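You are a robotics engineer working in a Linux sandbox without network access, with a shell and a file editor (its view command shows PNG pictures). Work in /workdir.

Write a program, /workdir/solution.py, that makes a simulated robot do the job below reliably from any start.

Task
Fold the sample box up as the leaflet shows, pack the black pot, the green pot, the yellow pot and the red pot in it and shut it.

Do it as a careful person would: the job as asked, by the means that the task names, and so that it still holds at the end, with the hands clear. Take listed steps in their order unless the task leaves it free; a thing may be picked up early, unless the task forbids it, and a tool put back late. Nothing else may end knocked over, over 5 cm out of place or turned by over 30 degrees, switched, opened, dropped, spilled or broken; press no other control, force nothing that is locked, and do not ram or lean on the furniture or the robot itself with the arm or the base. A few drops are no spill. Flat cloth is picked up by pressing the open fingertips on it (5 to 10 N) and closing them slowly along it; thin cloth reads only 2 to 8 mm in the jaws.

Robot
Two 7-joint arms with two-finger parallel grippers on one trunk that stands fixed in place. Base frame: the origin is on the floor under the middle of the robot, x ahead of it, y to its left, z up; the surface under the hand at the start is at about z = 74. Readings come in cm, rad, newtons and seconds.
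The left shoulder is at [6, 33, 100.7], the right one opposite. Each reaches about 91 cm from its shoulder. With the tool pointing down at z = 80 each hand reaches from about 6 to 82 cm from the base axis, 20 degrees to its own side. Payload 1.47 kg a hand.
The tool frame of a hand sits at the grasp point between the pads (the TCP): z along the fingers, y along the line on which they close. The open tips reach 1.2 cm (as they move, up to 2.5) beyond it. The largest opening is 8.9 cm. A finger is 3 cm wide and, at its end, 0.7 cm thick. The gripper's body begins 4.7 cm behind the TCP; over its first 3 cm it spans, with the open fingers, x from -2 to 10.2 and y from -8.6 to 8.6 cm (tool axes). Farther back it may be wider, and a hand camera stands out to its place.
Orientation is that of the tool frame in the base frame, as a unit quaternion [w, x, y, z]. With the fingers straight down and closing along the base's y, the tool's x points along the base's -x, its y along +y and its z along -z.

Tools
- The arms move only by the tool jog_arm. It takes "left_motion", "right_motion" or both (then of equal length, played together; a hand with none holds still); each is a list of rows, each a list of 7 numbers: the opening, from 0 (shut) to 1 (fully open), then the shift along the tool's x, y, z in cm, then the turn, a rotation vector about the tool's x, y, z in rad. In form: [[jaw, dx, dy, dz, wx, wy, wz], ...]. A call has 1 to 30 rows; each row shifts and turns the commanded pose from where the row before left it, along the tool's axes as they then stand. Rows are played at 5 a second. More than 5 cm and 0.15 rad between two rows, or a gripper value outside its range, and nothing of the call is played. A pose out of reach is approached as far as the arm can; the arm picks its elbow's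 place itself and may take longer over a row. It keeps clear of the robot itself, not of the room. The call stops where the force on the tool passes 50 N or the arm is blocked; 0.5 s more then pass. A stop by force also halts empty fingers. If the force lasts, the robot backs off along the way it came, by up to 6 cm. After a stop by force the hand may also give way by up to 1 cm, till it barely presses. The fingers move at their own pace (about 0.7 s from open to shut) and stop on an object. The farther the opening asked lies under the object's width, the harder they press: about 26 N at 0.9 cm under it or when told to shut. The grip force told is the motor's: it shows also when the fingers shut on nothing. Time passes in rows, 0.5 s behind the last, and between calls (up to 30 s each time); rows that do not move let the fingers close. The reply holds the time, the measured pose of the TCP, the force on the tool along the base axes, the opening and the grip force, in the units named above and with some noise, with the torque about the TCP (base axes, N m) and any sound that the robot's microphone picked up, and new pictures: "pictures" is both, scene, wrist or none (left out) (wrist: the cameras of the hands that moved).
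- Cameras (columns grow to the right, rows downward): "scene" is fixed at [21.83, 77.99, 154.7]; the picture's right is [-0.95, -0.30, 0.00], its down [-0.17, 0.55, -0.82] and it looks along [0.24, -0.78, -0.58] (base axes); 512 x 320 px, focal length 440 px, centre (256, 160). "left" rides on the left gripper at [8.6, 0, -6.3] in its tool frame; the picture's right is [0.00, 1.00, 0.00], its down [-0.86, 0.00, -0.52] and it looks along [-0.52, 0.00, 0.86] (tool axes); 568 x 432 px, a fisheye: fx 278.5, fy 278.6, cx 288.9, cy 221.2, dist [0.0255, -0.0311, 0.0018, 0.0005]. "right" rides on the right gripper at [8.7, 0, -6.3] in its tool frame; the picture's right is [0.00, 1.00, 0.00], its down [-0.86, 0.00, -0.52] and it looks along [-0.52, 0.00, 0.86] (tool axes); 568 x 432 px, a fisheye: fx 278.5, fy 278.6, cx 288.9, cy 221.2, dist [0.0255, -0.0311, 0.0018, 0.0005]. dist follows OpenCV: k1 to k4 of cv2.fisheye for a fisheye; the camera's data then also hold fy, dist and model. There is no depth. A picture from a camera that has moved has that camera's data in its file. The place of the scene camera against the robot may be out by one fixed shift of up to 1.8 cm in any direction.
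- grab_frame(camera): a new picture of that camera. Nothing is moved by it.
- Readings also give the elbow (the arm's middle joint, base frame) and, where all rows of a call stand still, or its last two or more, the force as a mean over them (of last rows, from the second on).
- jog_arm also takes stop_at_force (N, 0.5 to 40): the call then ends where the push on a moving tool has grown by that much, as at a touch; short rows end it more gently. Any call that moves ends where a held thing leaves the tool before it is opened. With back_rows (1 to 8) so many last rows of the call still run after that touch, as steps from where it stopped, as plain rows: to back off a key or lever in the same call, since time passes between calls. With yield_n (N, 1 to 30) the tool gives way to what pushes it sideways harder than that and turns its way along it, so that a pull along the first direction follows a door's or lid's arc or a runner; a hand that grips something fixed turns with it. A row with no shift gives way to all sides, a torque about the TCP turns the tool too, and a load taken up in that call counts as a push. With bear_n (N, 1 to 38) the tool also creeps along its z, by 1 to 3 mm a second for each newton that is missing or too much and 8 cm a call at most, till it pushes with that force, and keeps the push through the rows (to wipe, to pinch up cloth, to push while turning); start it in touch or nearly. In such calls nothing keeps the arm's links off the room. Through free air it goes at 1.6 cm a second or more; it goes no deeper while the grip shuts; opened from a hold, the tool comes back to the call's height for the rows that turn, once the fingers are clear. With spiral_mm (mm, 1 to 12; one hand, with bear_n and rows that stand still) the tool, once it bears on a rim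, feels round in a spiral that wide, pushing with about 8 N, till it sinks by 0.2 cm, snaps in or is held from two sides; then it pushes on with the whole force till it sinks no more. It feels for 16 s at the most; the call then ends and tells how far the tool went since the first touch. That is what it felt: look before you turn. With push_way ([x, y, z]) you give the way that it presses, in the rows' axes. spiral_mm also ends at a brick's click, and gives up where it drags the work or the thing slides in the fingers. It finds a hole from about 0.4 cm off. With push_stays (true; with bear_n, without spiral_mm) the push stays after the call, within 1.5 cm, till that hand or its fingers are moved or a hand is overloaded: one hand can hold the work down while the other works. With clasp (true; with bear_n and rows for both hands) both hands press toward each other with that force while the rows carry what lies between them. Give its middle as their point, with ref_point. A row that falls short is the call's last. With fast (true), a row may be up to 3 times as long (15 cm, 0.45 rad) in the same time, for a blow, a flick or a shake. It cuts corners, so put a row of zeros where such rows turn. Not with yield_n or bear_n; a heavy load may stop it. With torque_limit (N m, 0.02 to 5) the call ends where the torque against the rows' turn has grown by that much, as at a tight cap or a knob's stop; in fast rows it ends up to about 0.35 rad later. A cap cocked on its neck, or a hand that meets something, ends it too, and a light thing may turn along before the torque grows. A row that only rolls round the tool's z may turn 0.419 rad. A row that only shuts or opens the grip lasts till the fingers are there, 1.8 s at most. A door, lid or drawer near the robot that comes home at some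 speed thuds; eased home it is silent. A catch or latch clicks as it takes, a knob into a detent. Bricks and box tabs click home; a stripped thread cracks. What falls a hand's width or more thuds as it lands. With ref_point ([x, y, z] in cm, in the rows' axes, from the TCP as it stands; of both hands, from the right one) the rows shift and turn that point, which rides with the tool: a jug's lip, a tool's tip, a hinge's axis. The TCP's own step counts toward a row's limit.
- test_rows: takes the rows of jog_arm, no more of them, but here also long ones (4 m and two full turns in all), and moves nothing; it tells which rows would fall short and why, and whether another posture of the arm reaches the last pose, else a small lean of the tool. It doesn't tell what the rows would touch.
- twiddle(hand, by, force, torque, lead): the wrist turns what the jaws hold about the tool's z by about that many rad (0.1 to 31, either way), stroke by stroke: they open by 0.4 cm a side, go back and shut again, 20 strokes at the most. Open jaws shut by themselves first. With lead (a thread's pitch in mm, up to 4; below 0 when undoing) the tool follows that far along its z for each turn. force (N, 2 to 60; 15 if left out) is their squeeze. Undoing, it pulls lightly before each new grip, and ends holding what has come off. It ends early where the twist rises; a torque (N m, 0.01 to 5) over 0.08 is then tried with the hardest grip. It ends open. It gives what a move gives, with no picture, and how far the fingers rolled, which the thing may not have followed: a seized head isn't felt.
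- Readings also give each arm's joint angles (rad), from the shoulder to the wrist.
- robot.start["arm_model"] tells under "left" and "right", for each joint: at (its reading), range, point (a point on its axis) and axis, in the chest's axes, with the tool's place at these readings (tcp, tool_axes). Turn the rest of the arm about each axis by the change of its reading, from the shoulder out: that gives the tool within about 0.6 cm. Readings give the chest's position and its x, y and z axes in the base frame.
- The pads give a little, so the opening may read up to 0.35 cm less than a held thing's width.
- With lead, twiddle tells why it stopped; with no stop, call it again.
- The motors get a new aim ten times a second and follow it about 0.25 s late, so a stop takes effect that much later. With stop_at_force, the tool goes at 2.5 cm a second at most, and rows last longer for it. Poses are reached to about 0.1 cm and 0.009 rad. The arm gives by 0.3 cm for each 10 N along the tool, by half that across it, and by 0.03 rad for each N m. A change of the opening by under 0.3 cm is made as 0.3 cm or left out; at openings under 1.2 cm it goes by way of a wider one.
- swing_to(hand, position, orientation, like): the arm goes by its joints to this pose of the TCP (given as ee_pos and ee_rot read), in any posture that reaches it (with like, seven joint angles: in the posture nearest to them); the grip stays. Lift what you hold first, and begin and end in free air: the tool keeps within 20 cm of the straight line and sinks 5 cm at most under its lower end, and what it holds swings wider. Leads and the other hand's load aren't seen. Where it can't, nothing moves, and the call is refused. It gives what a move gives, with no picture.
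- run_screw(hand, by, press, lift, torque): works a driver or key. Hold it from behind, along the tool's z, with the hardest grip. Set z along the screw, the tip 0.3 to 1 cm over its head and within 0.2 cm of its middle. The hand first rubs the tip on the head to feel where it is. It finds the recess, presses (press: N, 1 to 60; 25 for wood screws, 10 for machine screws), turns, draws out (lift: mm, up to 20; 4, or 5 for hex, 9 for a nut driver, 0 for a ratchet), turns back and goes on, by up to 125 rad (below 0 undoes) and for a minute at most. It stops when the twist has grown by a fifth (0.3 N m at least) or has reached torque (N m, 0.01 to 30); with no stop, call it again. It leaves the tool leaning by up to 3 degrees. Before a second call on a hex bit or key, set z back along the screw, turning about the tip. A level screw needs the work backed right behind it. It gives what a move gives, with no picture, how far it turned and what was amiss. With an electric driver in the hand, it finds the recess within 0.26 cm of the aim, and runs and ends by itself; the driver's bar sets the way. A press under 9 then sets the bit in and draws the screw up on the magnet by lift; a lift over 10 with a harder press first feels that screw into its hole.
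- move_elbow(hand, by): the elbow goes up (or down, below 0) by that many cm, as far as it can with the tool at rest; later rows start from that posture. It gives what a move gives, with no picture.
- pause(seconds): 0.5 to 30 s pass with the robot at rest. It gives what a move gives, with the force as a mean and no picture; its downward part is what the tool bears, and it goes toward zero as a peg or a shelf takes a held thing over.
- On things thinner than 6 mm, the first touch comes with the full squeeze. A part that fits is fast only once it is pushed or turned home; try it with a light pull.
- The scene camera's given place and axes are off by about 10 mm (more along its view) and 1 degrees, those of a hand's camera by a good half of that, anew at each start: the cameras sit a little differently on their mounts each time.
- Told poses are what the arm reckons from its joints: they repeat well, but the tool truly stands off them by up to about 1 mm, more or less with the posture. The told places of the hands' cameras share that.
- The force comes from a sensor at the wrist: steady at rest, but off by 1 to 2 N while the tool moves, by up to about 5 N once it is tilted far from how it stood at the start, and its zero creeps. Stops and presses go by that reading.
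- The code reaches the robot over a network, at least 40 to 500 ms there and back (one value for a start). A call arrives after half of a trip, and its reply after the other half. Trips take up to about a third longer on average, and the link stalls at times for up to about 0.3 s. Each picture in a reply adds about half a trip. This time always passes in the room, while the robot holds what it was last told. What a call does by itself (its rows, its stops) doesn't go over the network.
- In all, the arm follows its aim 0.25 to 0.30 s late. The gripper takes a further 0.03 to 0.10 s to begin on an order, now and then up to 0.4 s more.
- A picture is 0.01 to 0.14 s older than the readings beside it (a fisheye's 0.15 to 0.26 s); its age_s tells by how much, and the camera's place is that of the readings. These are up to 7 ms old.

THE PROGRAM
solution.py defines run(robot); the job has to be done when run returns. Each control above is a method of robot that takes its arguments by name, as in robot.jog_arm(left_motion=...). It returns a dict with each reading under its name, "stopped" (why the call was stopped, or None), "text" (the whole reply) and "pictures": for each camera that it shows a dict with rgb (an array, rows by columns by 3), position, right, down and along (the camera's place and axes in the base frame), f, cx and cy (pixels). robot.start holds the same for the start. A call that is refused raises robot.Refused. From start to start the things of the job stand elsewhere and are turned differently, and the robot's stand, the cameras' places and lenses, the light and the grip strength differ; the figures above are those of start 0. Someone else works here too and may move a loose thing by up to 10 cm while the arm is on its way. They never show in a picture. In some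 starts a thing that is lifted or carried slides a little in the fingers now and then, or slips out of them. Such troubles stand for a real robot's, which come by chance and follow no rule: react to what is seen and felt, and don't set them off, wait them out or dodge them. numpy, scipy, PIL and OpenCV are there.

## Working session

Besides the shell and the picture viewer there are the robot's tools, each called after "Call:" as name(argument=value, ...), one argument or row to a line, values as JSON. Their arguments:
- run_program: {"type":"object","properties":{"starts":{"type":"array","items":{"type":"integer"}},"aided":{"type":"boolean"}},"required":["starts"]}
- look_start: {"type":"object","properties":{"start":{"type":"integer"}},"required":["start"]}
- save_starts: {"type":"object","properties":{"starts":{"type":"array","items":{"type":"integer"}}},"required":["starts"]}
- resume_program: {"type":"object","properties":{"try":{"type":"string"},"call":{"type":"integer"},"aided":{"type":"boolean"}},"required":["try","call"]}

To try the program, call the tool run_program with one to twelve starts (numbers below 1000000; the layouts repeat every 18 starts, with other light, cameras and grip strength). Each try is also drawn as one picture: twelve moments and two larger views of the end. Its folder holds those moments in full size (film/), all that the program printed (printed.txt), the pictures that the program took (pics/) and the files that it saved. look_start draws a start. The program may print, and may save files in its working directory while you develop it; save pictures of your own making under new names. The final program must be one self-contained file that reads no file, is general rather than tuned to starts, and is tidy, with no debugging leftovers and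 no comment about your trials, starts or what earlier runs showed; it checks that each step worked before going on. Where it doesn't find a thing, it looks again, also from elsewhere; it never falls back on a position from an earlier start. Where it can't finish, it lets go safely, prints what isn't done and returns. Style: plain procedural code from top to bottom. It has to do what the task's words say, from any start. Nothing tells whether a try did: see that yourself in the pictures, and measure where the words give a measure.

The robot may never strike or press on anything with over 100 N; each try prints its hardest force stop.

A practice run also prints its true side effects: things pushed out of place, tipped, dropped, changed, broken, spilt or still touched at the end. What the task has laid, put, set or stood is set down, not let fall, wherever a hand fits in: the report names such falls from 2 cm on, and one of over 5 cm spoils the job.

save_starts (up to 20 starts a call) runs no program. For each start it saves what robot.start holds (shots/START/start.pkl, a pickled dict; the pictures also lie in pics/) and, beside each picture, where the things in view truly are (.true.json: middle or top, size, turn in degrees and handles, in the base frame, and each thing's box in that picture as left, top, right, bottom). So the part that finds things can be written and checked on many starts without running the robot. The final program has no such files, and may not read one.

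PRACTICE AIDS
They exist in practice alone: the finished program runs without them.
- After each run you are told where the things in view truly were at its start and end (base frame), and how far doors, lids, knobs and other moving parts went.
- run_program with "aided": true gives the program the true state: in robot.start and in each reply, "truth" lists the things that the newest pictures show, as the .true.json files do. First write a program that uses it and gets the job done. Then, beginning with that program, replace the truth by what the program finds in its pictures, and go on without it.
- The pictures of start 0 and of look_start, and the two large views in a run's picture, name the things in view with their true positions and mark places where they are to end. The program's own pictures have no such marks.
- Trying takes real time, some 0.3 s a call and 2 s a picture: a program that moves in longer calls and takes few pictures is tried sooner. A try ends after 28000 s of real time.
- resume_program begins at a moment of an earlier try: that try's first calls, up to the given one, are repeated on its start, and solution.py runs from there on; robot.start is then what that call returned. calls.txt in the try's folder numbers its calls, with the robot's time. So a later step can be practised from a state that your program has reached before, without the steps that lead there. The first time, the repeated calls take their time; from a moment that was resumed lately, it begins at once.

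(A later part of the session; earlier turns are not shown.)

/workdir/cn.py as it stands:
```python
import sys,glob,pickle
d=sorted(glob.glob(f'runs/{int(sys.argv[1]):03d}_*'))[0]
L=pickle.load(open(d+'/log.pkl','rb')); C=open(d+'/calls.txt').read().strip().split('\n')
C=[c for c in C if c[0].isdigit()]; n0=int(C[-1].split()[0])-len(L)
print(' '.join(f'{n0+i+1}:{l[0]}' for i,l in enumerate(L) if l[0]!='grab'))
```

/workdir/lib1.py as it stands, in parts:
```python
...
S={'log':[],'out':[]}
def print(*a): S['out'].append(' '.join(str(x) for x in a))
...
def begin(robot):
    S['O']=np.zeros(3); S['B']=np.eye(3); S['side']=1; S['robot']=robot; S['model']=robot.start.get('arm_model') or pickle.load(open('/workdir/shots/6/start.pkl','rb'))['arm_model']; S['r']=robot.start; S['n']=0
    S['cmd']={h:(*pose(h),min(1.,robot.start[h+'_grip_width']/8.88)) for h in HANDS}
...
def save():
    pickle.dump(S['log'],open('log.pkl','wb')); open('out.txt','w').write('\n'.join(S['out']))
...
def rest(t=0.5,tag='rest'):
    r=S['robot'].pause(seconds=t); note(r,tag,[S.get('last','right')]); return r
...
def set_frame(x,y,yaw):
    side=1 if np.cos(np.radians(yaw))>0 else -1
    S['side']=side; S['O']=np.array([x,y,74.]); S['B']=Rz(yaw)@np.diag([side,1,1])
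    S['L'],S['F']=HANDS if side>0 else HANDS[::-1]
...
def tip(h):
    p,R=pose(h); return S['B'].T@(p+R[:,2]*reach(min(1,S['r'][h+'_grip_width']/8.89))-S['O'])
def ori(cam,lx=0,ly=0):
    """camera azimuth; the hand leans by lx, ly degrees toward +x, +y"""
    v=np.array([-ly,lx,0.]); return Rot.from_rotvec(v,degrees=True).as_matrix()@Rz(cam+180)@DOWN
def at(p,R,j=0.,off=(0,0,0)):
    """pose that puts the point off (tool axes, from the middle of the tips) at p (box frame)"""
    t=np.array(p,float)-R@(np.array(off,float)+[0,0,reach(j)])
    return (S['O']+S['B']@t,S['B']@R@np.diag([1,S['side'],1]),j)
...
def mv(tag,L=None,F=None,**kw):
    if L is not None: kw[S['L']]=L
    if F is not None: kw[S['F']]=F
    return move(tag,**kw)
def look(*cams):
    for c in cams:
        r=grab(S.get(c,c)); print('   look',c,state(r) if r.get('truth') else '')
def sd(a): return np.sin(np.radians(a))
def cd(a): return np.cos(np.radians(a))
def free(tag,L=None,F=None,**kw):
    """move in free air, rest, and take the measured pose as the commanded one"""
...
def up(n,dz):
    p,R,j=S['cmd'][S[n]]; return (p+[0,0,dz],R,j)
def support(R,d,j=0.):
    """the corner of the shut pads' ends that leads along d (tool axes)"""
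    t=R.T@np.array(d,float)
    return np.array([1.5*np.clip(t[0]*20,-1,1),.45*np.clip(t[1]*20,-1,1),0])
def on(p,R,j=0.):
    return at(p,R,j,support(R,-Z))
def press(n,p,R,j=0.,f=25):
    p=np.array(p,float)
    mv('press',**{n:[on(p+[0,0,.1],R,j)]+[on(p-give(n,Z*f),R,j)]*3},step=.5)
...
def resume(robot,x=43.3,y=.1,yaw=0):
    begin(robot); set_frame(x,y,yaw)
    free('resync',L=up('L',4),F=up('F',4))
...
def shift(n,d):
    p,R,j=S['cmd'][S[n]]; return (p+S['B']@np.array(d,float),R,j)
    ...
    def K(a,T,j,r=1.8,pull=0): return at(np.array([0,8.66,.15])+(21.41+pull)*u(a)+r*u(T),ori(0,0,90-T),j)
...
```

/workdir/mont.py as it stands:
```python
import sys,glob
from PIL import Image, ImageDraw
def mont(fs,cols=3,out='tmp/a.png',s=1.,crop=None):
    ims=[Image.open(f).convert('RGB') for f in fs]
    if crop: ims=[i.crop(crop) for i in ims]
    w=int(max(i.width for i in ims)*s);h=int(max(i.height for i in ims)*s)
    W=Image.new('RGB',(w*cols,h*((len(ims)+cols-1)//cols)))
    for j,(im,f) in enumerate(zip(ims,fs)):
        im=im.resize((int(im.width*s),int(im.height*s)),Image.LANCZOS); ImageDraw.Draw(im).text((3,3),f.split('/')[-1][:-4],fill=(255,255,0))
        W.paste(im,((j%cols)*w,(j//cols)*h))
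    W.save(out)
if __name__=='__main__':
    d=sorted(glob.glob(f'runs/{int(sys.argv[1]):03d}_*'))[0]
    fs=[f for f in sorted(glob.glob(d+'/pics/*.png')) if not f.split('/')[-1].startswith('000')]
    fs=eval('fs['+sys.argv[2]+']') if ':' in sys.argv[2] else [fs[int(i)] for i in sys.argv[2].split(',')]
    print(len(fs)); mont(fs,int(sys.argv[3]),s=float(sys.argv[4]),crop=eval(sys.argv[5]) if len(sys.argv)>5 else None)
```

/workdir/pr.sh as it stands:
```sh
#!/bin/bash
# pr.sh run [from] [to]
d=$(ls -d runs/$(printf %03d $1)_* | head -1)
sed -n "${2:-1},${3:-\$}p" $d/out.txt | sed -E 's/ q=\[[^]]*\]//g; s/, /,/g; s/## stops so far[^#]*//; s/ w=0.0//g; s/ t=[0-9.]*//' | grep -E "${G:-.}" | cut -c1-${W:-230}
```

Call:
resume_program(
  try="033_start6",
  call=191,
  aided=true,
)

```text
start 6: the program ran to its end; ended at 429 s after 16 calls; force stops 0; side effects: none; picture: runs/035_start6/film.png
truly, at the start (base frame, cm): sample box middle [43.3, 0.1, 74.1], turned 0.0 degrees; black pot middle [64.6, 12.4, 75.2], turned 44.0 degrees; sample box inside top [43.3, 0.3, 74.3], turned 0.0 degrees; green pot middle [66.7, -5.2, 75.2], turned 45.0 degrees; yellow pot middle [63.0, -26.1, 75.2], turned 1.0 degrees; red pot middle [66.8, -14.3, 75.2], turned 59.0 degrees; sample box inner wall middle [43.3, -16.9, 74.1], turned to -0.0 degrees (shut 90.0, open 0.0); sample box wall top middle [43.3, -14.0, 74.1], turned to -0.0 degrees (shut 90.0, open 0.0); sample box front wall middle [43.3, -11.1, 74.1], turned to -0.0 degrees (shut 90.0, open 0.0); sample box left front ear middle [32.6, -11.1, 74.1], turned to -0.0 degrees (shut 90.0, open 0.0); sample box right front ear middle [54.0, -11.2, 74.1], turned to -0.0 degrees (shut 90.0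, open 0.0); sample box left back ear middle [32.6, 11.3, 74.1], turned to 0.0 degrees (shut 90.0, open 0.0); sample box back wall middle [43.3, 11.3, 74.1], turned to -0.0 degrees (shut 90.0, open 0.0); sample box left lid wing middle [33.7, 22.4, 74.1], turned to 0.0 degrees (shut 90.0, open 0.0); sample box lid middle [43.4, 22.0, 74.1], turned to 0.0 degrees (shut 90.0, open 0.0); sample box left side middle [32.6, 0.1, 74.1], turned to -0.0 degrees (shut 90.0, open 0.0)
truly, at the end (base frame, cm): sample box middle [43.3, 0.1, 74.1], turned -1.0 degrees; black pot middle [64.6, 12.4, 75.2], turned 44.0 degrees; sample box inside top [43.3, 0.3, 74.3], turned -1.0 degrees; green pot middle [66.7, -5.2, 75.2], turned 45.0 degrees; yellow pot middle [63.0, -26.1, 75.2], turned 1.0 degrees; red pot middle [66.8, -14.3, 75.2], turned 59.0 degrees; sample box wall top middle [43.2, -8.2, 79.3], turned to 86.7 degrees (shut 90.0, open 0.0); sample box inner wall middle [43.3, -7.9, 76.8], turned to 92.5 degrees (shut 90.0, open 0.0); sample box lid flap middle [43.6, 28.4, 84.9], turned to 63.5 degrees (shut 90.0, open 0.0); sample box left side middle [35.1, 0.2, 76.7], turned to 89.2 degrees (shut 90.0, open 0.0); sample box front wall middle [43.2, -8.6, 76.7], turned to 89.4 degrees (shut 90.0, open 0.0); sample box left front ear middle [38.0, -8.2, 76.7], turned to 89.6 degrees (shut 90.0, open 0.0); sample box right side middle [51.5, 0.0, 76.7], turned to 89.0 degrees (shut 90.0, open 0.0); sample box right front ear middle [48.5, -8.3, 76.8], turned to 89.6 degrees (shut 90.0, open 0.0); sample box left back ear middle [38.1, 8.4, 76.7], turned to 92.7 degrees (shut 90.0, open 0.0); sample box right back ear middle [48.8, 8.4, 76.7], turned to 90.2 degrees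 (shut 90.0, open 0.0)
truly, parts that move: sample box inner wall turns from 90 (shut) to 0 (open) degrees: -0 at the start, -0 to 92.5 on the way, 92.5 at the end; sample box wall top turns from 90 (shut) to 0 (open) degrees: -0 at the start, -0 to 86.7 on the way, 86.7 at the end; sample box front wall turns from 90 (shut) to 0 (open) degrees: -0 at the start, -0 to 89.4 on the way, 89.4 at the end; sample box left front ear turns from 90 (shut) to 0 (open) degrees: -0 at the start, -0 to 89.6 on the way, 89.6 at the end; sample box right front ear turns from 90 (shut) to 0 (open) degrees: -0 at the start, -0 to 89.6 on the way, 89.6 at the end; sample box left back ear turns from 90 (shut) to 0 (open) degrees: 0 at the start, 0 to 92.7 on the way, 92.7 at the end; sample box back wall turns from 90 (shut) to 0 (open) degrees: -0 at the start, -0.1 to 69.8 on the way, 24.3 at the end; sample box left lid wing turns from 90 (shut) to 0 (open) degrees: 0 at the start, 0 to 93.4 on the way, 93.4 at the end
```

```bash
cd /workdir && G='look|press|STOP|##|raise|pinch' ./pr.sh 35 | sed -E 's/s[RL]=[0-9]* //g; s/e[RL][FB]=[0-9]* //g'; python3 cn.py 35
```

```text
4 press | r tip=[0.02,0.46,0.63] e=[0.73,0.55,1.63] 1.2 F=[-1.8,0.3,25.9]
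5 pinch | l tip=[0.01,30.66,1.8] e=[0.0,-0.08,0.0] 0.3 F=[1.4,-2.0,0.1] w=0.27
   look L fw=89 wt=87 iw=92 flap=68 box=[0.0,0.0,0.1],-1.0,0
6 raise | l tip=[-0.11,26.92,12.59] e=[-0.11,-0.15,-0.09] 0.5 F=[1.2,-4.3,-3.6] w=0.27
   look scene fw=89 wt=87 iw=92 flap=65 box=[0.0,0.0,0.1],0.0,0
7 raise | l tip=[-0.08,13.34,22.32] e=[-0.07,0.04,-0.16] 0.3 F=[-2.1,-1.3,-7.8] w=0.31
   look scene fw=89 wt=87 iw=92 bw=70 flap=45 box=[0.0,0.0,0.1],0.0,0
8 raise | l tip=[0.01,25.65,14.45] e=[-0.01,-0.26,0.21] 0.5 F=[0.1,-6.9,-5.0] w=0.31
   look scene fw=89 wt=87 iw=92 flap=66 box=[0.0,0.0,0.1],-1.0,0
   look scene fw=89 wt=87 iw=92 bw=24 box=[0.0,0.0,0.1],-1.0,0
   look scene fw=89 wt=87 iw=92 flap=64 box=[0.0,0.0,0.1],-1.0,0
192:resync 193:apart 194:over 195:press 196:pinch 198:raise 200:raise 202:raise 204:open 206:off
```

```bash
cd /workdir && cat >> lib1.py <<'EOF'
def lid_up():
    R=ori(90); Rh=ori(-90,0,-15); off=support(R,[0,-1,0]); P=lambda y,z:at([0,y,z],R,0,off)
    Q=lambda a,r=21.4:P(8.66+r*cd(a),.15+r*sd(a)-2.5)
    free('over',L=[P(34,20),P(32,6.5)],F=[on([0,-1,4],Rh),on([0,-1,1.5],Rh)])
    press('F',[0,-1,.3],Rh)
    mv('raise',L=[Q(a) for a in range(24,61,4)]); look('scene')
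    mv('raise',L=[Q(a) for a in range(64,97,4)]); look('scene')
    mv('raise',L=[Q(a,21.6) for a in range(90,29,-10)]); look('scene')
    mv('off',L=shift('L',[0,4,6]),F=up('F',12)); look('scene')
def pot(n,xy,goal):
    R=ori(0); p=S['B'].T@(np.array([*xy,74.])-S['O']); g=np.array([*goal,.3]); K=lambda p,z,j:at(p+Z*z,R,.45)[:2]+(j,)
    free('to',**{n:[up(n,max(0,15-tip(S[n])[2])),K(p,15,.8),K(p,3,.8),K(p,.6,.8)]})
    mv('grip',**{n:[K(p,.6,.33)]*4}); mv('lift',**{n:[K(p,3,.33),K(p,9,.33)]+[K(p,9,.33)]*3})
    mv('put',**{n:[K(g,9,.33),K(g,2,.33)]+[K(g,.55,.33)]*3})
    mv('open',**{n:[K(g,.55,.55)]*3+[K(g,4,.55),K(g,15,.55)]})
EOF
cat lib1.py > solution.py && cat >> solution.py <<'EOF'
def run(robot):
  try:
    resume(robot,43.3,.1,-.7); L,F=S['L'],S['F']
    lid_up()
    free('x',L=[up('L',8),at([22,25,25],ori(0))],F=at([0,-15,15],ori(0)))
    pot('L',(64.6,12.4),(-3.5,3.6)); free('x',L=[at([0,4,22],ori(0)),at([0,36,25],ori(90))])
    pot('F',(66.7,-5.2),(3.5,3.6)); pot('F',(66.8,-14.3),(3.5,-3.1)); pot('F',(63,-26.1),(-3.5,-3.1)); look('scene','F')
  finally: save()
EOF
```

```text
(no output)
```

Call:
resume_program(
  try="035_start6",
  call=207,
  aided=true,
)

```text
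start 6: the program ran to its end; ended at 508 s after 35 calls; force stops 0; side effects: none; picture: runs/036_start6/film.png
truly, at the start (base frame, cm): sample box middle [43.3, 0.1, 74.1], turned 0.0 degrees; black pot middle [64.6, 12.4, 75.2], turned 44.0 degrees; sample box inside top [43.3, 0.3, 74.3], turned 0.0 degrees; green pot middle [66.7, -5.2, 75.2], turned 45.0 degrees; yellow pot middle [63.0, -26.1, 75.2], turned 1.0 degrees; red pot middle [66.8, -14.3, 75.2], turned 59.0 degrees; sample box inner wall middle [43.3, -16.9, 74.1], turned to -0.0 degrees (shut 90.0, open 0.0); sample box wall top middle [43.3, -14.0, 74.1], turned to -0.0 degrees (shut 90.0, open 0.0); sample box front wall middle [43.3, -11.1, 74.1], turned to -0.0 degrees (shut 90.0, open 0.0); sample box left front ear middle [32.6, -11.1, 74.1], turned to -0.0 degrees (shut 90.0, open 0.0); sample box right front ear middle [54.0, -11.2, 74.1], turned to -0.0 degrees (shut 90.0, open 0.0); sample box left back ear middle [32.6, 11.3, 74.1], turned to 0.0 degrees (shut 90.0, open 0.0); sample box back wall middle [43.3, 11.3, 74.1], turned to -0.0 degrees (shut 90.0, open 0.0); sample box left lid wing middle [33.7, 22.4, 74.1], turned to 0.0 degrees (shut 90.0, open 0.0); sample box lid middle [43.4, 22.0, 74.1], turned to 0.0 degrees (shut 90.0, open 0.0); sample box left side middle [32.6, 0.1, 74.1], turned to -0.0 degrees (shut 90.0, open 0.0)
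truly, at the end (base frame, cm): sample box middle [43.3, 0.1, 74.1], turned -1.0 degrees; black pot middle [39.8, 3.7, 75.5], turned 44.0 degrees; sample box inside top [43.3, 0.3, 74.3], turned -1.0 degrees; green pot middle [46.8, 3.7, 75.5], turned 46.0 degrees; yellow pot middle [39.8, -2.8, 75.5], turned 1.0 degrees; red pot middle [46.8, -2.9, 75.5], turned 59.0 degrees; sample box wall top middle [43.2, -8.2, 79.3], turned to 86.7 degrees (shut 90.0, open 0.0); sample box left side middle [35.2, 0.2, 76.7], turned to 89.2 degrees (shut 90.0, open 0.0); sample box left front ear middle [38.0, -8.2, 76.7], turned to 89.6 degrees (shut 90.0, open 0.0); sample box inner wall middle [43.3, -7.9, 76.8], turned to 92.5 degrees (shut 90.0, open 0.0); sample box front wall middle [43.2, -8.6, 76.7], turned to 89.4 degrees (shut 90.0, open 0.0); sample box lid flap middle [43.6, 27.0, 87.1], turned to 63.5 degrees (shut 90.0, open 0.0); sample box right front ear middle [48.5, -8.3, 76.8], turned to 89.6 degrees (shut 90.0, open 0.0); sample box left back ear middle [38.1, 8.4, 76.7], turned to 92.6 degrees (shut 90.0, open 0.0); sample box right side middle [51.5, 0.0, 76.7], turned to 89.0 degrees (shut 90.0, open 0.0); sample box right back ear middle [48.8, 8.4, 76.7], turned to 90.2 degrees (shut 90.0, open 0.0)
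truly, parts that move: sample box inner wall turns from 90 (shut) to 0 (open) degrees: -0 at the start, -0 to 92.5 on the way, 92.5 at the end; sample box wall top turns from 90 (shut) to 0 (open) degrees: -0 at the start, -0 to 86.7 on the way, 86.7 at the end; sample box front wall turns from 90 (shut) to 0 (open) degrees: -0 at the start, -0 to 89.4 on the way, 89.4 at the end; sample box left front ear turns from 90 (shut) to 0 (open) degrees: -0 at the start, -0 to 89.6 on the way, 89.6 at the end; sample box right front ear turns from 90 (shut) to 0 (open) degrees: -0 at the start, -0 to 89.6 on the way, 89.6 at the end; sample box left back ear turns from 90 (shut) to 0 (open) degrees: 0 at the start, 0 to 92.7 on the way, 92.6 at the end; sample box back wall turns from 90 (shut) to 0 (open) degrees: -0 at the start, -0.1 to 90.5 on the way, 30.9 at the end; sample box left lid wing turns from 90 (shut) to 0 (open) degrees: 0 at the start, 0 to 93.4 on the way, 93.3 at the end
```

```bash
cd /workdir && G='look|STOP|##|raise|grip|lift|put' ./pr.sh 36 | sed -E 's/s[RL]=[0-9]* //g; s/e[RL][FB]=[0-9]* //g'; python3 cn.py 36
```

```text
4 raise | l tip=[-0.03,20.89,16.19] e=[-0.04,0.04,0.01] 0.3 F=[0.0,0.5,-0.1]
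   look scene fw=89 wt=87 iw=92 lid=6 flap=64 box=[0.0,0.0,0.1],-1.0,0
5 raise | l tip=[0.02,7.92,18.97] e=[0.01,0.01,0.04] 0.3 F=[-0.2,0.9,-0.2]
   look scene fw=89 wt=87 iw=92 bw=90 lid=9 flap=64 box=[0.0,0.0,0.1],-1.0,0
6 raise | l tip=[-0.01,28.85,8.52] e=[-0.01,-0.0,0.07] 0.4 F=[0.7,0.1,0.3]
   look scene fw=89 wt=87 iw=92 flap=64 box=[0.0,0.0,0.1],-1.0,0
   look scene fw=89 wt=87 iw=92 flap=64 box=[0.0,0.0,0.1],-1.0,0
10 grip | l tip=[21.2,12.57,0.57] e=[0.05,0.01,-0.03] 0.2 F=[0.0,0.0,-0.1] w=3.98
11 lift | l tip=[21.24,12.59,8.97] e=[0.09,0.02,-0.03] 0.3 F=[0.4,0.1,-0.6] w=3.98
12 put | l tip=[-3.43,3.55,0.82] e=[0.07,-0.05,-0.03] 0.2 F=[-0.5,-0.1,2.0] w=3.98
16 grip | r tip=[23.51,-4.98,0.61] e=[0.03,0.03,0.01] 0.4 F=[0.2,0.4,1.2] w=3.98
17 lift | r tip=[23.41,-4.99,8.97] e=[-0.07,0.02,-0.03] 0.4 F=[-0.7,-0.2,-0.4] w=3.98
18 put | r tip=[3.52,3.7,0.87] e=[0.01,0.1,0.02] 0.5 F=[0.2,0.7,3.1] w=3.98
21 grip | r tip=[23.65,-14.03,0.63] e=[-0.04,0.08,0.03] 0.5 F=[-0.3,-0.7,0.7] w=3.94
22 lift | r tip=[23.66,-14.07,8.98] e=[-0.03,0.04,-0.02] 0.5 F=[-0.4,-0.4,0.5] w=3.94
23 put | r tip=[3.54,-2.95,0.94] e=[0.03,0.14,0.09] 0.4 F=[-0.1,-0.2,2.9] w=3.94
26 grip | r tip=[20.0,-25.9,0.56] e=[-0.03,0.05,-0.04] 0.4 F=[-0.4,-0.9,0.6] w=3.98
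27 lift | r tip=[20.0,-25.91,8.95] e=[-0.03,0.04,-0.05] 0.4 F=[0.1,-0.2,-0.4] w=3.98
28 put | r tip=[-3.49,-2.93,0.84] e=[-0.0,0.16,-0.01] 0.5 F=[-1.2,0.4,4.0] w=3.98
   look scene fw=89 wt=87 iw=92 flap=64 box=[0.0,0.0,0.1],-1.0,0
   look F fw=89 wt=87 iw=92 flap=64 box=[0.0,0.0,0.1],-1.0,0
208:resync 209:over 210:press 211:raise 213:raise 215:raise 217:off 219:x 220:to 221:grip 222:lift 223:put 224:open 225:x 226:to 227:grip 228:lift 229:put 230:open 231:to 232:grip 233:lift 234:put 235:open 236:to 237:grip 238:lift 239:put 240:open
```

View /workdir/runs/036_start6/film.png

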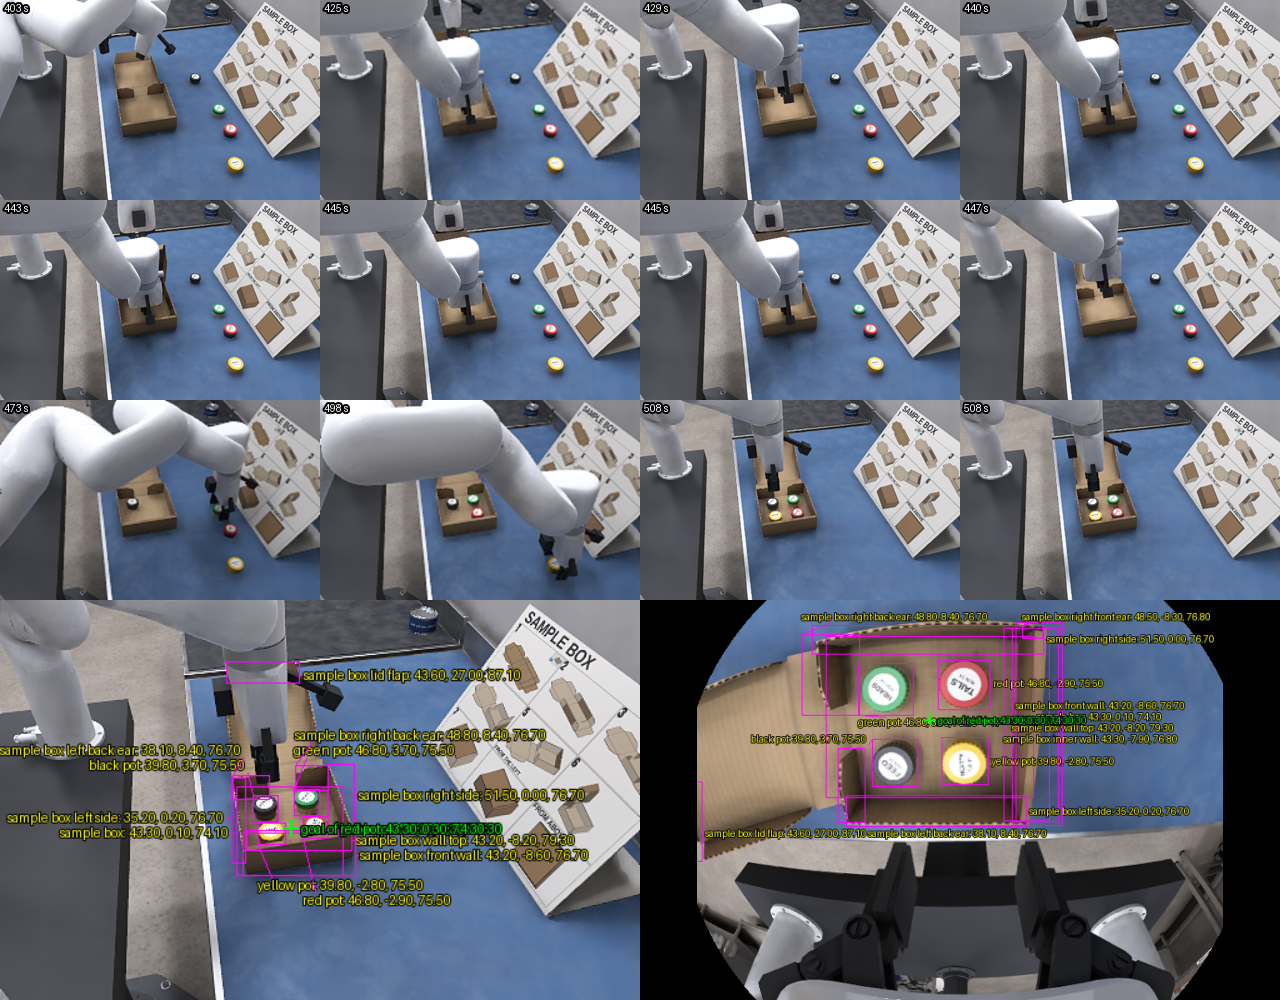

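```bash
cd /workdir && cat >> lib1.py <<'EOF'
def lid_at(psi,d,lean):
    R=ori(90,0,lean); u=np.array([0,-cd(psi),sd(psi)]); nn=np.array([0,sd(psi),cd(psi)])
    return at(np.array([0,8.66,5.25])+d*u+.15*nn,R,0,support(R,-nn))
def lid_over():
    R=ori(90); off=support(R,[0,-1,0]); P=lambda y,z:at([0,y,z],R,0,off)
    Q=lambda a,r=21.4:P(8.66+r*cd(a),.15+r*sd(a)-2.5)
    free('over',L=[P(34,20),P(31,8)],F=[up('F',2),at([0,-22,12],ori(-90,0,-15))])
    mv('raise',L=[Q(a) for a in range(28,93,4)]); look('scene')
    for A in (range(80,54,-5),range(50,39,-5),range(35,24,-5)):
        mv('over',L=[lid_at(a,np.interp(a,[25,80],[10.5,13.8]),np.interp(a,[50,80],[15,0])) for a in [*A,A[-1],A[-1]]]); look('scene','F')
EOF
cat lib1.py > solution.py && cat >> solution.py <<'EOF'
def run(robot):
  try:
    resume(robot,43.3,.1,-.7); L,F=S['L'],S['F']
    lid_over()
  finally: save()
EOF
```

```text
(no output)
```

Call:
resume_program(
  try="036_start6",
  call=242,
  aided=true,
)

```text
start 6: the program ran to its end; ended at 525 s after 13 calls; force stops 0; side effects: sb box lid is still touched; picture: runs/037_start6/film.png
truly, at the start (base frame, cm): sample box middle [43.3, 0.1, 74.1], turned 0.0 degrees; black pot middle [64.6, 12.4, 75.2], turned 44.0 degrees; sample box inside top [43.3, 0.3, 74.3], turned 0.0 degrees; green pot middle [66.7, -5.2, 75.2], turned 45.0 degrees; yellow pot middle [63.0, -26.1, 75.2], turned 1.0 degrees; red pot middle [66.8, -14.3, 75.2], turned 59.0 degrees; sample box inner wall middle [43.3, -16.9, 74.1], turned to -0.0 degrees (shut 90.0, open 0.0); sample box wall top middle [43.3, -14.0, 74.1], turned to -0.0 degrees (shut 90.0, open 0.0); sample box front wall middle [43.3, -11.1, 74.1], turned to -0.0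 degrees (shut 90.0, open 0.0); sample box left front ear middle [32.6, -11.1, 74.1], turned to -0.0 degrees (shut 90.0, open 0.0); sample box right front ear middle [54.0, -11.2, 74.1], turned to -0.0 degrees (shut 90.0, open 0.0); sample box left back ear middle [32.6, 11.3, 74.1], turned to 0.0 degrees (shut 90.0, open 0.0); sample box back wall middle [43.3, 11.3, 74.1], turned to -0.0 degrees (shut 90.0, open 0.0); sample box left lid wing middle [33.7, 22.4, 74.1], turned to 0.0 degrees (shut 90.0, open 0.0); sample box lid middle [43.4, 22.0, 74.1], turned to 0.0 degrees (shut 90.0, open 0.0); sample box left side middle [32.6, 0.1, 74.1], turned to -0.0 degrees (shut 90.0, open 0.0)
truly, at the end (base frame, cm): sample box middle [43.3, 0.1, 74.1], turned -1.0 degrees; black pot middle [39.8, 3.8, 75.5], turned 44.0 degrees; sample box inside top [43.3, 0.3, 74.3], turned -1.0 degrees; green pot middle [46.8, 3.8, 75.5], turned 46.0 degrees; yellow pot middle [39.8, -2.8, 75.5], turned 1.0 degrees; red pot middle [46.8, -2.9, 75.5], turned 59.0 degrees; sample box lid middle [43.4, 1.3, 82.8], turned to 64.0 degrees (shut 90.0, open 0.0); sample box left lid wing middle [35.8, 0.3, 81.1], turned to 93.3 degrees (shut 90.0, open 0.0); sample box right lid wing middle [50.9, 0.1, 81.1], turned to 93.9 degrees (shut 90.0, open 0.0); sample box lid flap middle [43.3, -7.7, 85.0], turned to 63.2 degrees (shut 90.0, open 0.0); sample box back wall middle [43.4, 8.7, 76.7], turned to 90.5 degrees (shut 90.0, open 0.0); sample box wall top middle [43.2, -8.3, 79.3], turned to 86.7 degrees (shut 90.0, open 0.0); sample box left side middle [35.2, 0.2, 76.7], turned to 89.2 degrees (shut 90.0, open 0.0); sample box right side middle [51.5, 0.0, 76.7], turned to 89.0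 degrees (shut 90.0, open 0.0); sample box left back ear middle [38.1, 8.3, 76.7], turned to 92.6 degrees (shut 90.0, open 0.0); sample box right back ear middle [48.8, 8.3, 76.7], turned to 90.2 degrees (shut 90.0, open 0.0)
truly, parts that move: sample box inner wall turns from 90 (shut) to 0 (open) degrees: -0 at the start, -0 to 92.5 on the way, 92.5 at the end; sample box wall top turns from 90 (shut) to 0 (open) degrees: -0 at the start, -0 to 86.7 on the way, 86.7 at the end; sample box front wall turns from 90 (shut) to 0 (open) degrees: -0 at the start, -0 to 89.4 on the way, 89.4 at the end; sample box left front ear turns from 90 (shut) to 0 (open) degrees: -0 at the start, -0 to 89.6 on the way, 89.6 at the end; sample box right front ear turns from 90 (shut) to 0 (open) degrees: -0 at the start, -0 to 89.6 on the way, 89.6 at the end; sample box left back ear turns from 90 (shut) to 0 (open) degrees: 0 at the start, 0 to 92.7 on the way, 92.6 at the end; sample box back wall turns from 90 (shut) to 0 (open) degrees: -0 at the start, -0 to 90.5 on the way, 90.5 at the end; sample box left lid wing turns from 90 (shut) to 0 (open) degrees: 0 at the start, 0 to 93.3 on the way, 93.3 at the end
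```

```bash
cd /workdir && ./pr.sh 37 | sed -E 's/s[RL]=[0-9]* //g; s/e[RL][FB]=[0-9]* //g'; python3 cn.py 37; python3 mont.py 37 -6: 3 0.9
```

```text
1 resync | l tip=[0.02,35.96,28.99] e=[0.02,-0.01,0.06] 0.0 F=[0.4,0.3,0.1] | r tip=[-3.59,-3.07,19.26] e=[0.03,-0.06,-0.02] 0.0 F=[-0.5,-0.2,0.5] w=4.91
2 over | l tip=[-0.07,32.36,8.0] e=[-0.07,-0.13,0.0] 0.2 F=[0.4,0.2,0.1] | r tip=[0.03,-22.04,12.0] e=[0.03,-0.04,-0.0] 0.1 F=[-0.6,-0.5,0.4]
3 raise | l tip=[-0.01,9.43,19.03] e=[-0.01,0.02,-0.0] 0.1 F=[0.4,0.8,0.0]
   look scene fw=89 wt=87 iw=92 bw=88 lid=7 flap=63 wR=94 wL=93 box=[0.0,0.0,0.1],-1.0,0
4 over | l tip=[0.06,3.25,15.11] e=[0.05,0.06,0.03] 0.2 F=[0.2,1.0,1.2]
   look scene wt=87 bw=90 lid=34 flap=63 wR=94 wL=93 box=[0.0,0.0,0.1],-1.0,0
   look F wt=87 bw=90 lid=34 flap=63 wR=94 wL=93 box=[0.0,0.0,0.1],-1.0,0
5 over | l tip=[0.05,1.52,12.35] e=[0.05,0.04,0.04] 0.2 F=[0.7,0.7,0.7]
   look scene wt=87 bw=90 lid=49 flap=63 wR=94 wL=93 box=[0.0,0.0,0.1],-1.0,0
   look F wt=87 bw=90 lid=49 flap=63 wR=94 wL=93 box=[0.0,0.0,0.1],-1.0,0
6 over | l tip=[0.01,0.77,9.5] e=[0.01,0.11,0.06] 0.3 F=[0.3,0.8,0.6]
   look scene wt=87 bw=90 lid=64 flap=63 wR=94 wL=93 box=[0.0,0.0,0.1],-1.0,0
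   look F wt=87 bw=90 lid=64 flap=63 wR=94 wL=93 box=[0.0,0.0,0.1],-1.0,0
243:resync 244:over 245:raise 247:over 250:over 253:over
6
```

View /workdir/tmp/a.png

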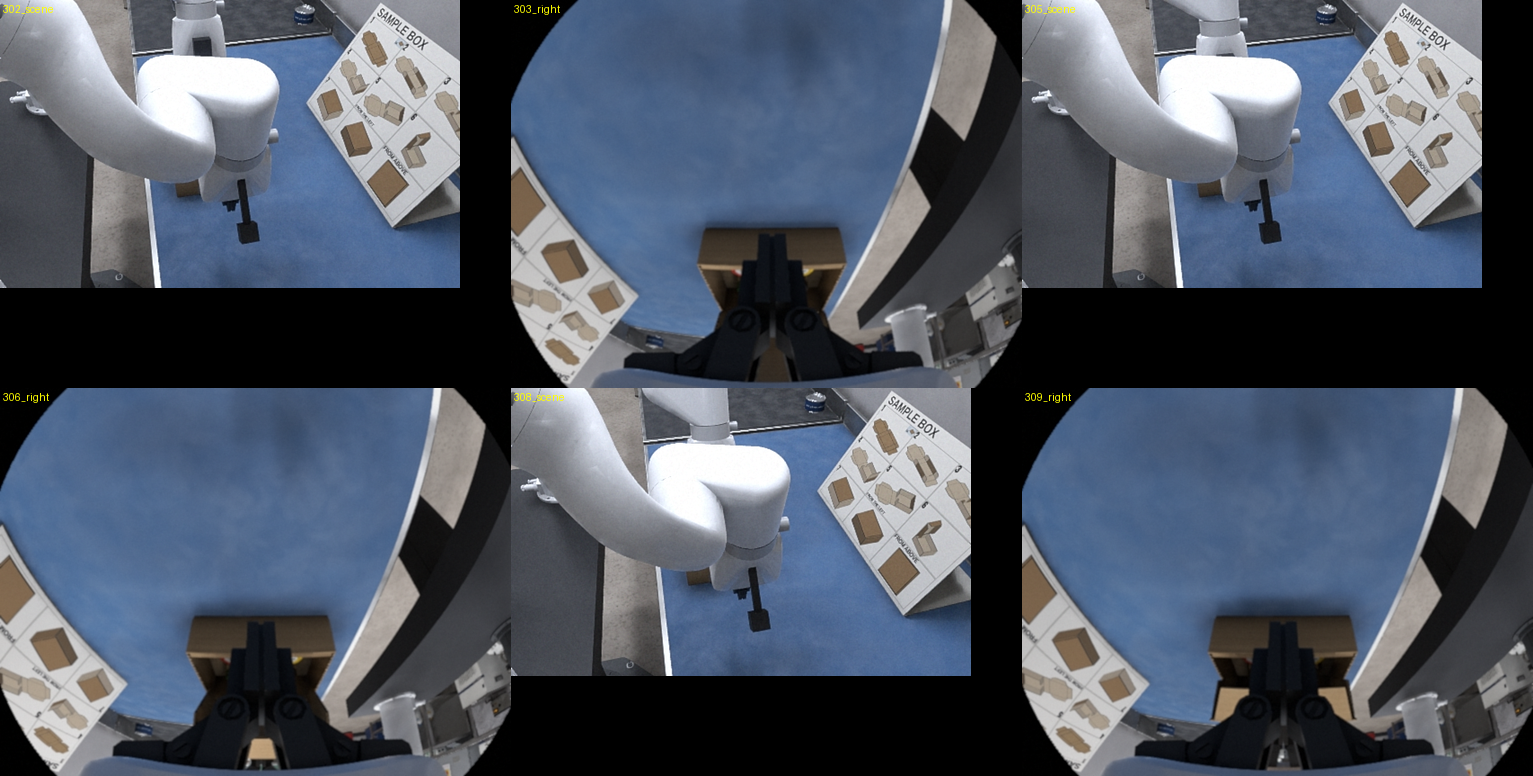

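```bash
cd /workdir && cat >> lib1.py <<'EOF'
def tuck():
    R=ori(-90,0,-10); off=support(R,[0,1,0]); P=lambda y,z:at([0,y,z],R,0,off)
    free('over',F=[P(-13,9),P(-10.5,7.6)])
    mv('tuck',F=[P(-9.2,7.5),P(-8.6,6.9),P(-8,6.4),P(-7.5,6.1),P(-7.2,6)]+[P(-7.2,6)]*2,step=.5); look('scene','F')
    for A in ((23,21,19,17),(15,14,13)):
        mv('over',L=[lid_at(a,10.5,15) for a in [*A,A[-1],A[-1]]]); look('scene','F')
    mv('away',F=[P(-9,6.5),P(-13,9),P(-22,12)]); look('F')
    mv('over',L=[lid_at(a,11.5,15) for a in (10,7,4,2,0,-1,-2,-2,-2)]); look('F')
    mv('off',L=[up('L',1),up('L',8)],step=1); look('F'); rest(10); look('F','scene')
EOF
cat lib1.py > solution.py && cat >> solution.py <<'EOF'
def run(robot):
  try:
    begin(robot); set_frame(43.3,.1,-.7); L,F=S['L'],S['F']
    tuck()
  finally: save()
EOF
```

```text
(no output)
```

Call:
resume_program(
  try="037_start6",
  call=255,
  aided=true,
)

```text
start 6: the program ran to its end; ended at 555 s after 19 calls; force stops 0; side effects: none; picture: runs/038_start6/film.png
truly, at the start (base frame, cm): sample box middle [43.3, 0.1, 74.1], turned 0.0 degrees; black pot middle [64.6, 12.4, 75.2], turned 44.0 degrees; sample box inside top [43.3, 0.3, 74.3], turned 0.0 degrees; green pot middle [66.7, -5.2, 75.2], turned 45.0 degrees; yellow pot middle [63.0, -26.1, 75.2], turned 1.0 degrees; red pot middle [66.8, -14.3, 75.2], turned 59.0 degrees; sample box inner wall middle [43.3, -16.9, 74.1], turned to -0.0 degrees (shut 90.0, open 0.0); sample box wall top middle [43.3, -14.0, 74.1], turned to -0.0 degrees (shut 90.0, open 0.0); sample box front wall middle [43.3, -11.1, 74.1], turned to -0.0 degrees (shut 90.0, open 0.0); sample box left front ear middle [32.6, -11.1, 74.1], turned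 to -0.0 degrees (shut 90.0, open 0.0); sample box right front ear middle [54.0, -11.2, 74.1], turned to -0.0 degrees (shut 90.0, open 0.0); sample box left back ear middle [32.6, 11.3, 74.1], turned to 0.0 degrees (shut 90.0, open 0.0); sample box back wall middle [43.3, 11.3, 74.1], turned to -0.0 degrees (shut 90.0, open 0.0); sample box left lid wing middle [33.7, 22.4, 74.1], turned to 0.0 degrees (shut 90.0, open 0.0); sample box lid middle [43.4, 22.0, 74.1], turned to 0.0 degrees (shut 90.0, open 0.0); sample box left side middle [32.6, 0.1, 74.1], turned to -0.0 degrees (shut 90.0, open 0.0)
truly, at the end (base frame, cm): sample box middle [43.3, 0.1, 74.1], turned -1.0 degrees; sample box wall top middle [43.2, -8.3, 79.3], turned to 86.6 degrees (shut 90.0, open 0.0); sample box lid middle [43.3, 0.6, 79.0], turned to 92.0 degrees (shut 90.0, open 0.0); sample box lid flap middle [43.3, -7.5, 76.6], turned to 88.2 degrees (shut 90.0, open 0.0); sample box front wall middle [43.2, -8.6, 76.7], turned to 89.4 degrees (shut 90.0, open 0.0); sample box left lid wing middle [35.8, 0.4, 77.0], turned to 93.3 degrees (shut 90.0, open 0.0); sample box right lid wing middle [50.9, 0.3, 77.0], turned to 93.9 degrees (shut 90.0, open 0.0); sample box left side middle [35.2, 0.2, 76.7], turned to 89.5 degrees (shut 90.0, open 0.0); sample box right side middle [51.5, 0.0, 76.7], turned to 89.4 degrees (shut 90.0, open 0.0); sample box back wall middle [43.4, 8.8, 76.7], turned to 89.9 degrees (shut 90.0, open 0.0); sample box left back ear middle [38.1, 8.3, 76.7], turned to 92.6 degrees (shut 90.0, open 0.0); sample box right back ear middle [48.8, 8.4, 76.7], turned to 89.6 degrees (shut 90.0, open 0.0); sample box leaflet middle [83.6, -4.3, 87.3], turned -88.0 degrees
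truly, parts that move: sample box inner wall turns from 90 (shut) to 0 (open) degrees: -0 at the start, -0 to 92.5 on the way, 92.5 at the end; sample box wall top turns from 90 (shut) to 0 (open) degrees: -0 at the start, -0 to 86.7 on the way, 86.6 at the end; sample box front wall turns from 90 (shut) to 0 (open) degrees: -0 at the start, -0 to 89.5 on the way, 89.4 at the end; sample box left front ear turns from 90 (shut) to 0 (open) degrees: -0 at the start, -0 to -0 on the way, -0 at the end; sample box right front ear turns from 90 (shut) to 0 (open) degrees: -0 at the start, -0 to 89.6 on the way, 89.6 at the end; sample box left back ear turns from 90 (shut) to 0 (open) degrees: 0 at the start, 0 to 92.7 on the way, 92.6 at the end; sample box back wall turns from 90 (shut) to 0 (open) degrees: -0 at the start, -0 to 90.5 on the way, 89.9 at the end; sample box left lid wing turns from 90 (shut) to 0 (open) degrees: 0 at the start, 0 to 93.3 on the way, 93.3 at the end
```

```bash
cd /workdir && ./pr.sh 38 | sed -E 's/s[RL]=[0-9]* //g; s/e[RL][FB]=[0-9]* //g'; python3 cn.py 38
```

```text
1 over | r tip=[-0.06,-11.97,7.34] e=[-0.05,0.0,0.0] 0.3 F=[-0.2,-0.8,0.6]
2 tuck | r tip=[-0.06,-8.7,5.68] e=[-0.05,-0.03,-0.06] 0.3 F=[-0.7,-1.8,0.7]
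   look scene fw=89 wt=87 bw=90 lid=64 flap=96 wR=94 wL=93 box=[0.0,0.0,0.1],-1.0,0
   look F fw=89 wt=87 bw=90 lid=64 flap=96 wR=94 wL=93 box=[0.0,0.0,0.1],-1.0,0
3 over | l tip=[0.03,-0.35,8.16] e=[0.04,-0.03,-0.03] 0.3 F=[0.0,0.9,1.5]
   look scene fw=89 wt=87 bw=90 lid=73 flap=105 wR=94 wL=93 box=[0.0,0.0,0.1],-1.0,0
   look F fw=89 wt=87 iw=92 bw=90 lid=73 flap=104 wR=94 wL=93 box=[0.0,0.0,0.1],-1.0,0
4 over | l tip=[0.07,-2.55,8.03] e=[0.07,-0.0,-0.0] 0.3 F=[0.1,2.3,2.1]
   look scene fw=89 wt=87 iw=92 bw=90 lid=77 flap=105 wR=94 wL=93 box=[0.0,0.0,0.1],-1.0,0
   look F fw=89 wt=87 iw=92 bw=90 lid=77 flap=105 wR=94 wL=93 box=[0.0,0.0,0.1],-1.0,0
5 away | r tip=[-0.08,-23.53,11.7] e=[-0.07,-0.06,-0.04] 0.3 F=[0.1,-0.3,0.5]
   look F fw=89 wt=87 bw=90 lid=78 flap=96 wR=94 wL=93 box=[0.0,0.0,0.1],-1.0,0
6 over | l tip=[0.04,-4.31,5.49] e=[0.04,-0.03,0.1] 0.3 F=[-0.4,1.2,3.7]
   look F fw=90 wt=87 bw=90 lid=92 flap=88 wR=94 wL=93 box=[0.0,0.0,0.1],-1.0,0
7 off | l tip=[0.01,-4.34,13.37] e=[0.0,-0.06,-0.02] 0.2 F=[0.1,0.2,-0.3]
   look F fw=89 wt=87 bw=90 lid=92 flap=88 wR=94 wL=93 box=[0.0,0.0,0.1],-1.0,0
8 rest | l tip=[0.0,-4.36,13.35] e=[0.0,-0.08,-0.04] 0.2 F=[0.0,0.3,-0.2]
   look F fw=89 wt=87 bw=90 lid=92 flap=88 wR=94 wL=93 box=[0.0,0.0,0.1],-1.0,0
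   look scene fw=89 wt=87 bw=90 lid=92 flap=88 wR=94 wL=93 box=[0.0,0.0,0.1],-1.0,0
256:over 257:tuck 260:over 263:over 266:away 268:over 270:off 272:rest
```

View /workdir/runs/038_start6/film.png

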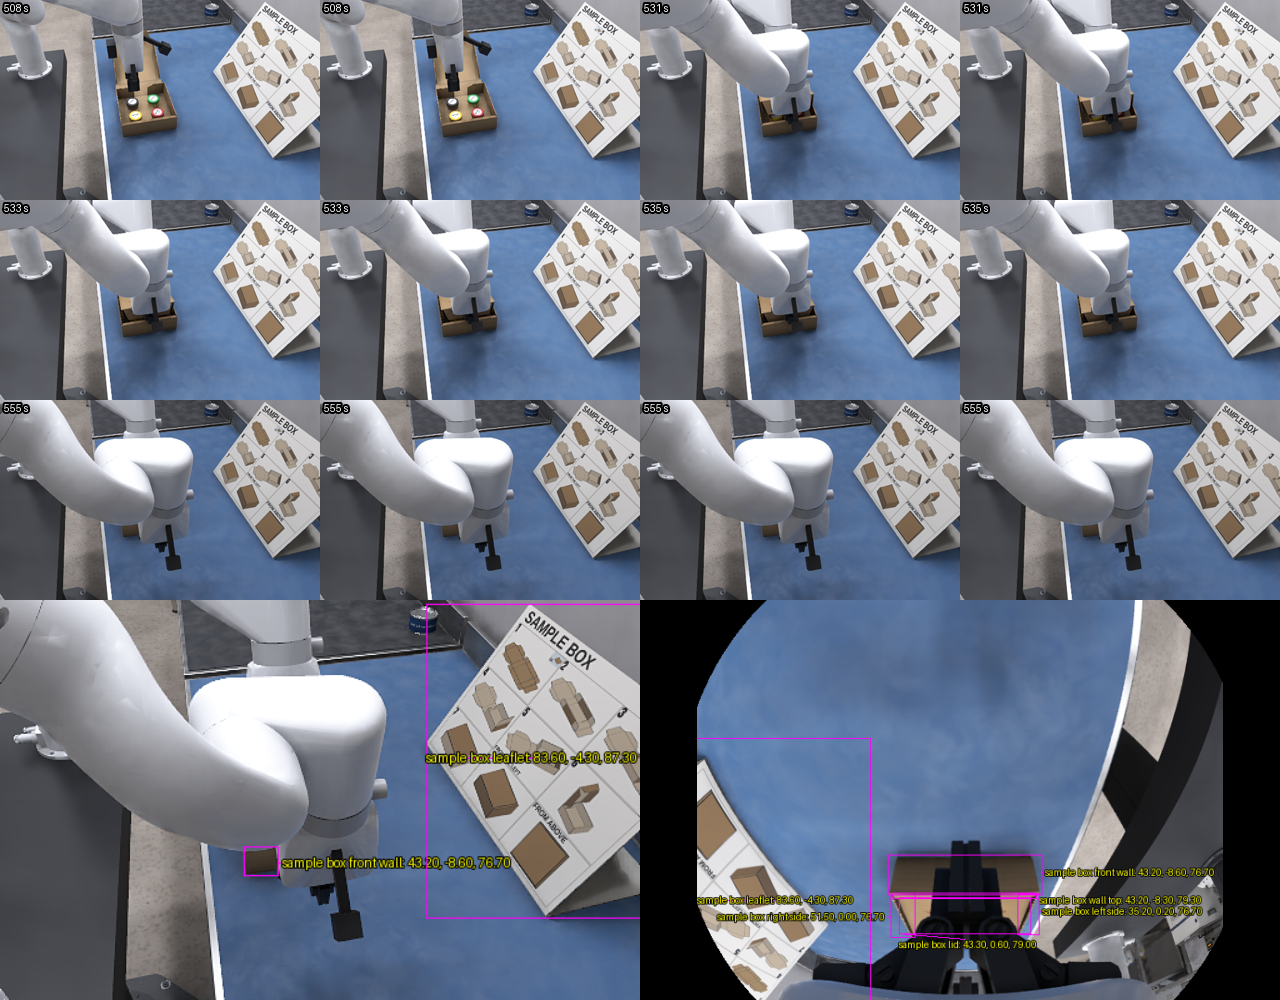

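```bash
cd /workdir && ls shots/6 shots/6/pics && python3 - <<'EOF'
import json,glob,pickle,numpy as np
for s in range(18):
    T={}
    for f in glob.glob(f'shots/{s}/pics/*.true.json'):
        j=json.load(open(f))
        for t in (j if isinstance(j,list) else j.get('things',j)): T[t['name']]=t
    st=pickle.load(open(f'shots/{s}/start.pkl','rb'))
    b=T.get('sample box')
    if s==0: print({k:v for k,v in b.items()}); print([ (k,v.get('size')) for k,v in T.items() if not k.startswith('sample box ') or 'leaf' in k])
    if not b: print(s,'no box'); continue
    c=np.array(b['centre']); a=np.radians(b['yaw']); sd=1 if np.cos(a)>0 else -1
    B=np.array([[np.cos(a)*sd,-np.sin(a)],[np.sin(a)*sd,np.cos(a)]])
    loc=lambda t:np.round(B.T@(np.array(t['centre'][:2])-c[:2])).astype(int).tolist()
    print(s,c.tolist(),b['yaw'],[loc(v) for k,v in T.items() if k.endswith(' pot')],'leaf',[(loc(v),v['yaw']) for k,v in T.items() if 'leaflet' in k],st['chest position'],[k for k in T if not k.startswith('sample box') and not k.endswith('pot')], np.round(st['left_ee_pos']).tolist(),np.round(st['right_ee_pos']).tolist())
EOF
```

```text
shots/6:
pics
start.pkl

shots/6/pics:
000_left.json
000_left.png
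000_left.true.json
000_right.json
000_right.png
000_right.true.json
000_scene.json
000_scene.png
000_scene.true.json
{'name': 'sample box', 'centre': [45.7, -18.5, 74.1], 'size': [16.3, 17.3, 0.3], 'yaw': -165.0, 'tilt': 0, 'foot_top_z': [74.0, 74.3], 'box': [65, 120, 182, 237]}
[('sample box', [16.3, 17.3, 0.3]), ('black pot', [4.0, 4.0, 2.5]), ('green pot', [4.0, 4.0, 2.5]), ('yellow pot', [4.0, 4.0, 2.5]), ('red pot', [4.0, 4.0, 2.5])]
0 [45.7, -18.5, 74.1] -165.0 [[18, 11], [24, -18], [24, -12], [18, 0]] leaf [] [0.0, -0.0, 100.7] [] [38.0, 11.0, 107.0] [48.0, -39.0, 101.0]
1 [34.7, -13.6, 74.1] -6.0 [[19, 11], [12, 35], [18, 24], [19, 3]] leaf [] [-0.01, -0.0, 100.71] [] [44.0, 16.0, 104.0] [46.0, -25.0, 102.0]
2 [46.2, -13.4, 74.1] 0.0 [[24, 7], [17, 9], [18, -6], [28, -13]] leaf [] [0.02, 0.01, 100.69] [] [39.0, 7.0, 106.0] [45.0, -32.0, 103.0]
3 [35.7, -0.2, 74.1] -160.0 [[20, 5], [26, -3], [25, -14], [17, 19]] leaf [] [-0.0, 0.0, 100.69] [] [40.0, 23.0, 107.0] [43.0, -18.0, 106.0]
4 [39.1, -7.7, 74.1] -4.0 [[17, 17], [12, -20], [18, 2], [19, -6]] leaf [] [-0.01, 0.02, 100.7] [] [45.0, 12.0, 104.0] [42.0, -33.0, 103.0]
5 [44.7, -10.9, 74.1] 10.0 [[11, -19], [20, 2], [22, -9], [22, 17]] leaf [] [-0.01, 0.0, 100.69] [] [45.0, 12.0, 100.0] [38.0, -26.0, 108.0]
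6 [43.3, 0.1, 74.1] 0.0 [[21, 12], [23, -5], [20, -26], [24, -14]] leaf [] [0.0, -0.01, 100.72] [] [37.0, 12.0, 107.0] [42.0, -19.0, 104.0]
7 [39.3, -18.8, 74.1] -7.0 [[17, 14], [19, 22], [14, 35], [22, 3]] leaf [] [-0.0, 0.0, 100.71] [] [38.0, 9.0, 106.0] [43.0, -27.0, 102.0]
8 [53.3, -1.5, 74.1] -5.0 [[16, 31], [17, 22], [16, 14], [19, -3]] leaf [] [-0.01, 0.01, 100.7] [] [46.0, 21.0, 106.0] [44.0, -14.0, 102.0]
9 [47.1, -9.7, 74.1] 4.0 [[20, 24], [13, 40], [19, 13], [20, -1]] leaf [] [-0.01, -0.01, 100.7] [] [43.0, 16.0, 102.0] [43.0, -18.0, 100.0]
10 [44.6, 6.8, 74.1] -15.0 [[17, 25], [19, 16], [23, -2], [25, -13]] leaf [] [-0.02, -0.0, 100.68] [] [40.0, 23.0, 106.0] [44.0, -15.0, 107.0]
11 [42.7, -3.5, 74.1] 27.0 [[19, -8], [20, 9], [19, 0], [2, -27]] leaf [] [-0.01, 0.01, 100.71] [] [50.0, 20.0, 98.0] [43.0, -26.0, 100.0]
12 [39.5, -10.8, 74.1] -15.0 [[18, 18], [11, 34], [24, 4], [21, -8]] leaf [] [-0.01, 0.0, 100.69] [] [38.0, 11.0, 108.0] [42.0, -30.0, 102.0]
13 [36.3, -13.9, 74.1] -162.0 [[14, -20], [23, -25], [23, -4], [19, 7]] leaf [] [0.0, -0.01, 100.69] [] [48.0, 20.0, 98.0] [44.0, -27.0, 104.0]
14 [50.5, -0.4, 74.1] 39.0 [[23, -3], [18, -9], [13, -21], [7, -24]] leaf [] [-0.0, -0.01, 100.69] [] [44.0, 13.0, 104.0] [50.0, -26.0, 101.0]
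15 [36.5, 7.3, 74.1] -9.0 [[19, 11], [26, 3], [24, 24], [25, -10]] leaf [] [0.02, -0.0, 100.7] [] [50.0, 38.0, 101.0] [38.0, -8.0, 108.0]
16 [50.8, -6.3, 74.1] 13.0 [[21, 26], [21, 6], [21, -9], [22, -17]] leaf [] [-0.01, 0.0, 100.69] [] [44.0, 13.0, 98.0] [41.0, -22.0, 108.0]
17 [44.5, -11.1, 74.1] 153.0 [[-5, -26], [16, -18], [-16, -37], [20, -7]] leaf [] [-0.0, -0.02, 100.69] [] [44.0, 16.0, 104.0] [43.0, -17.0, 101.0]
```

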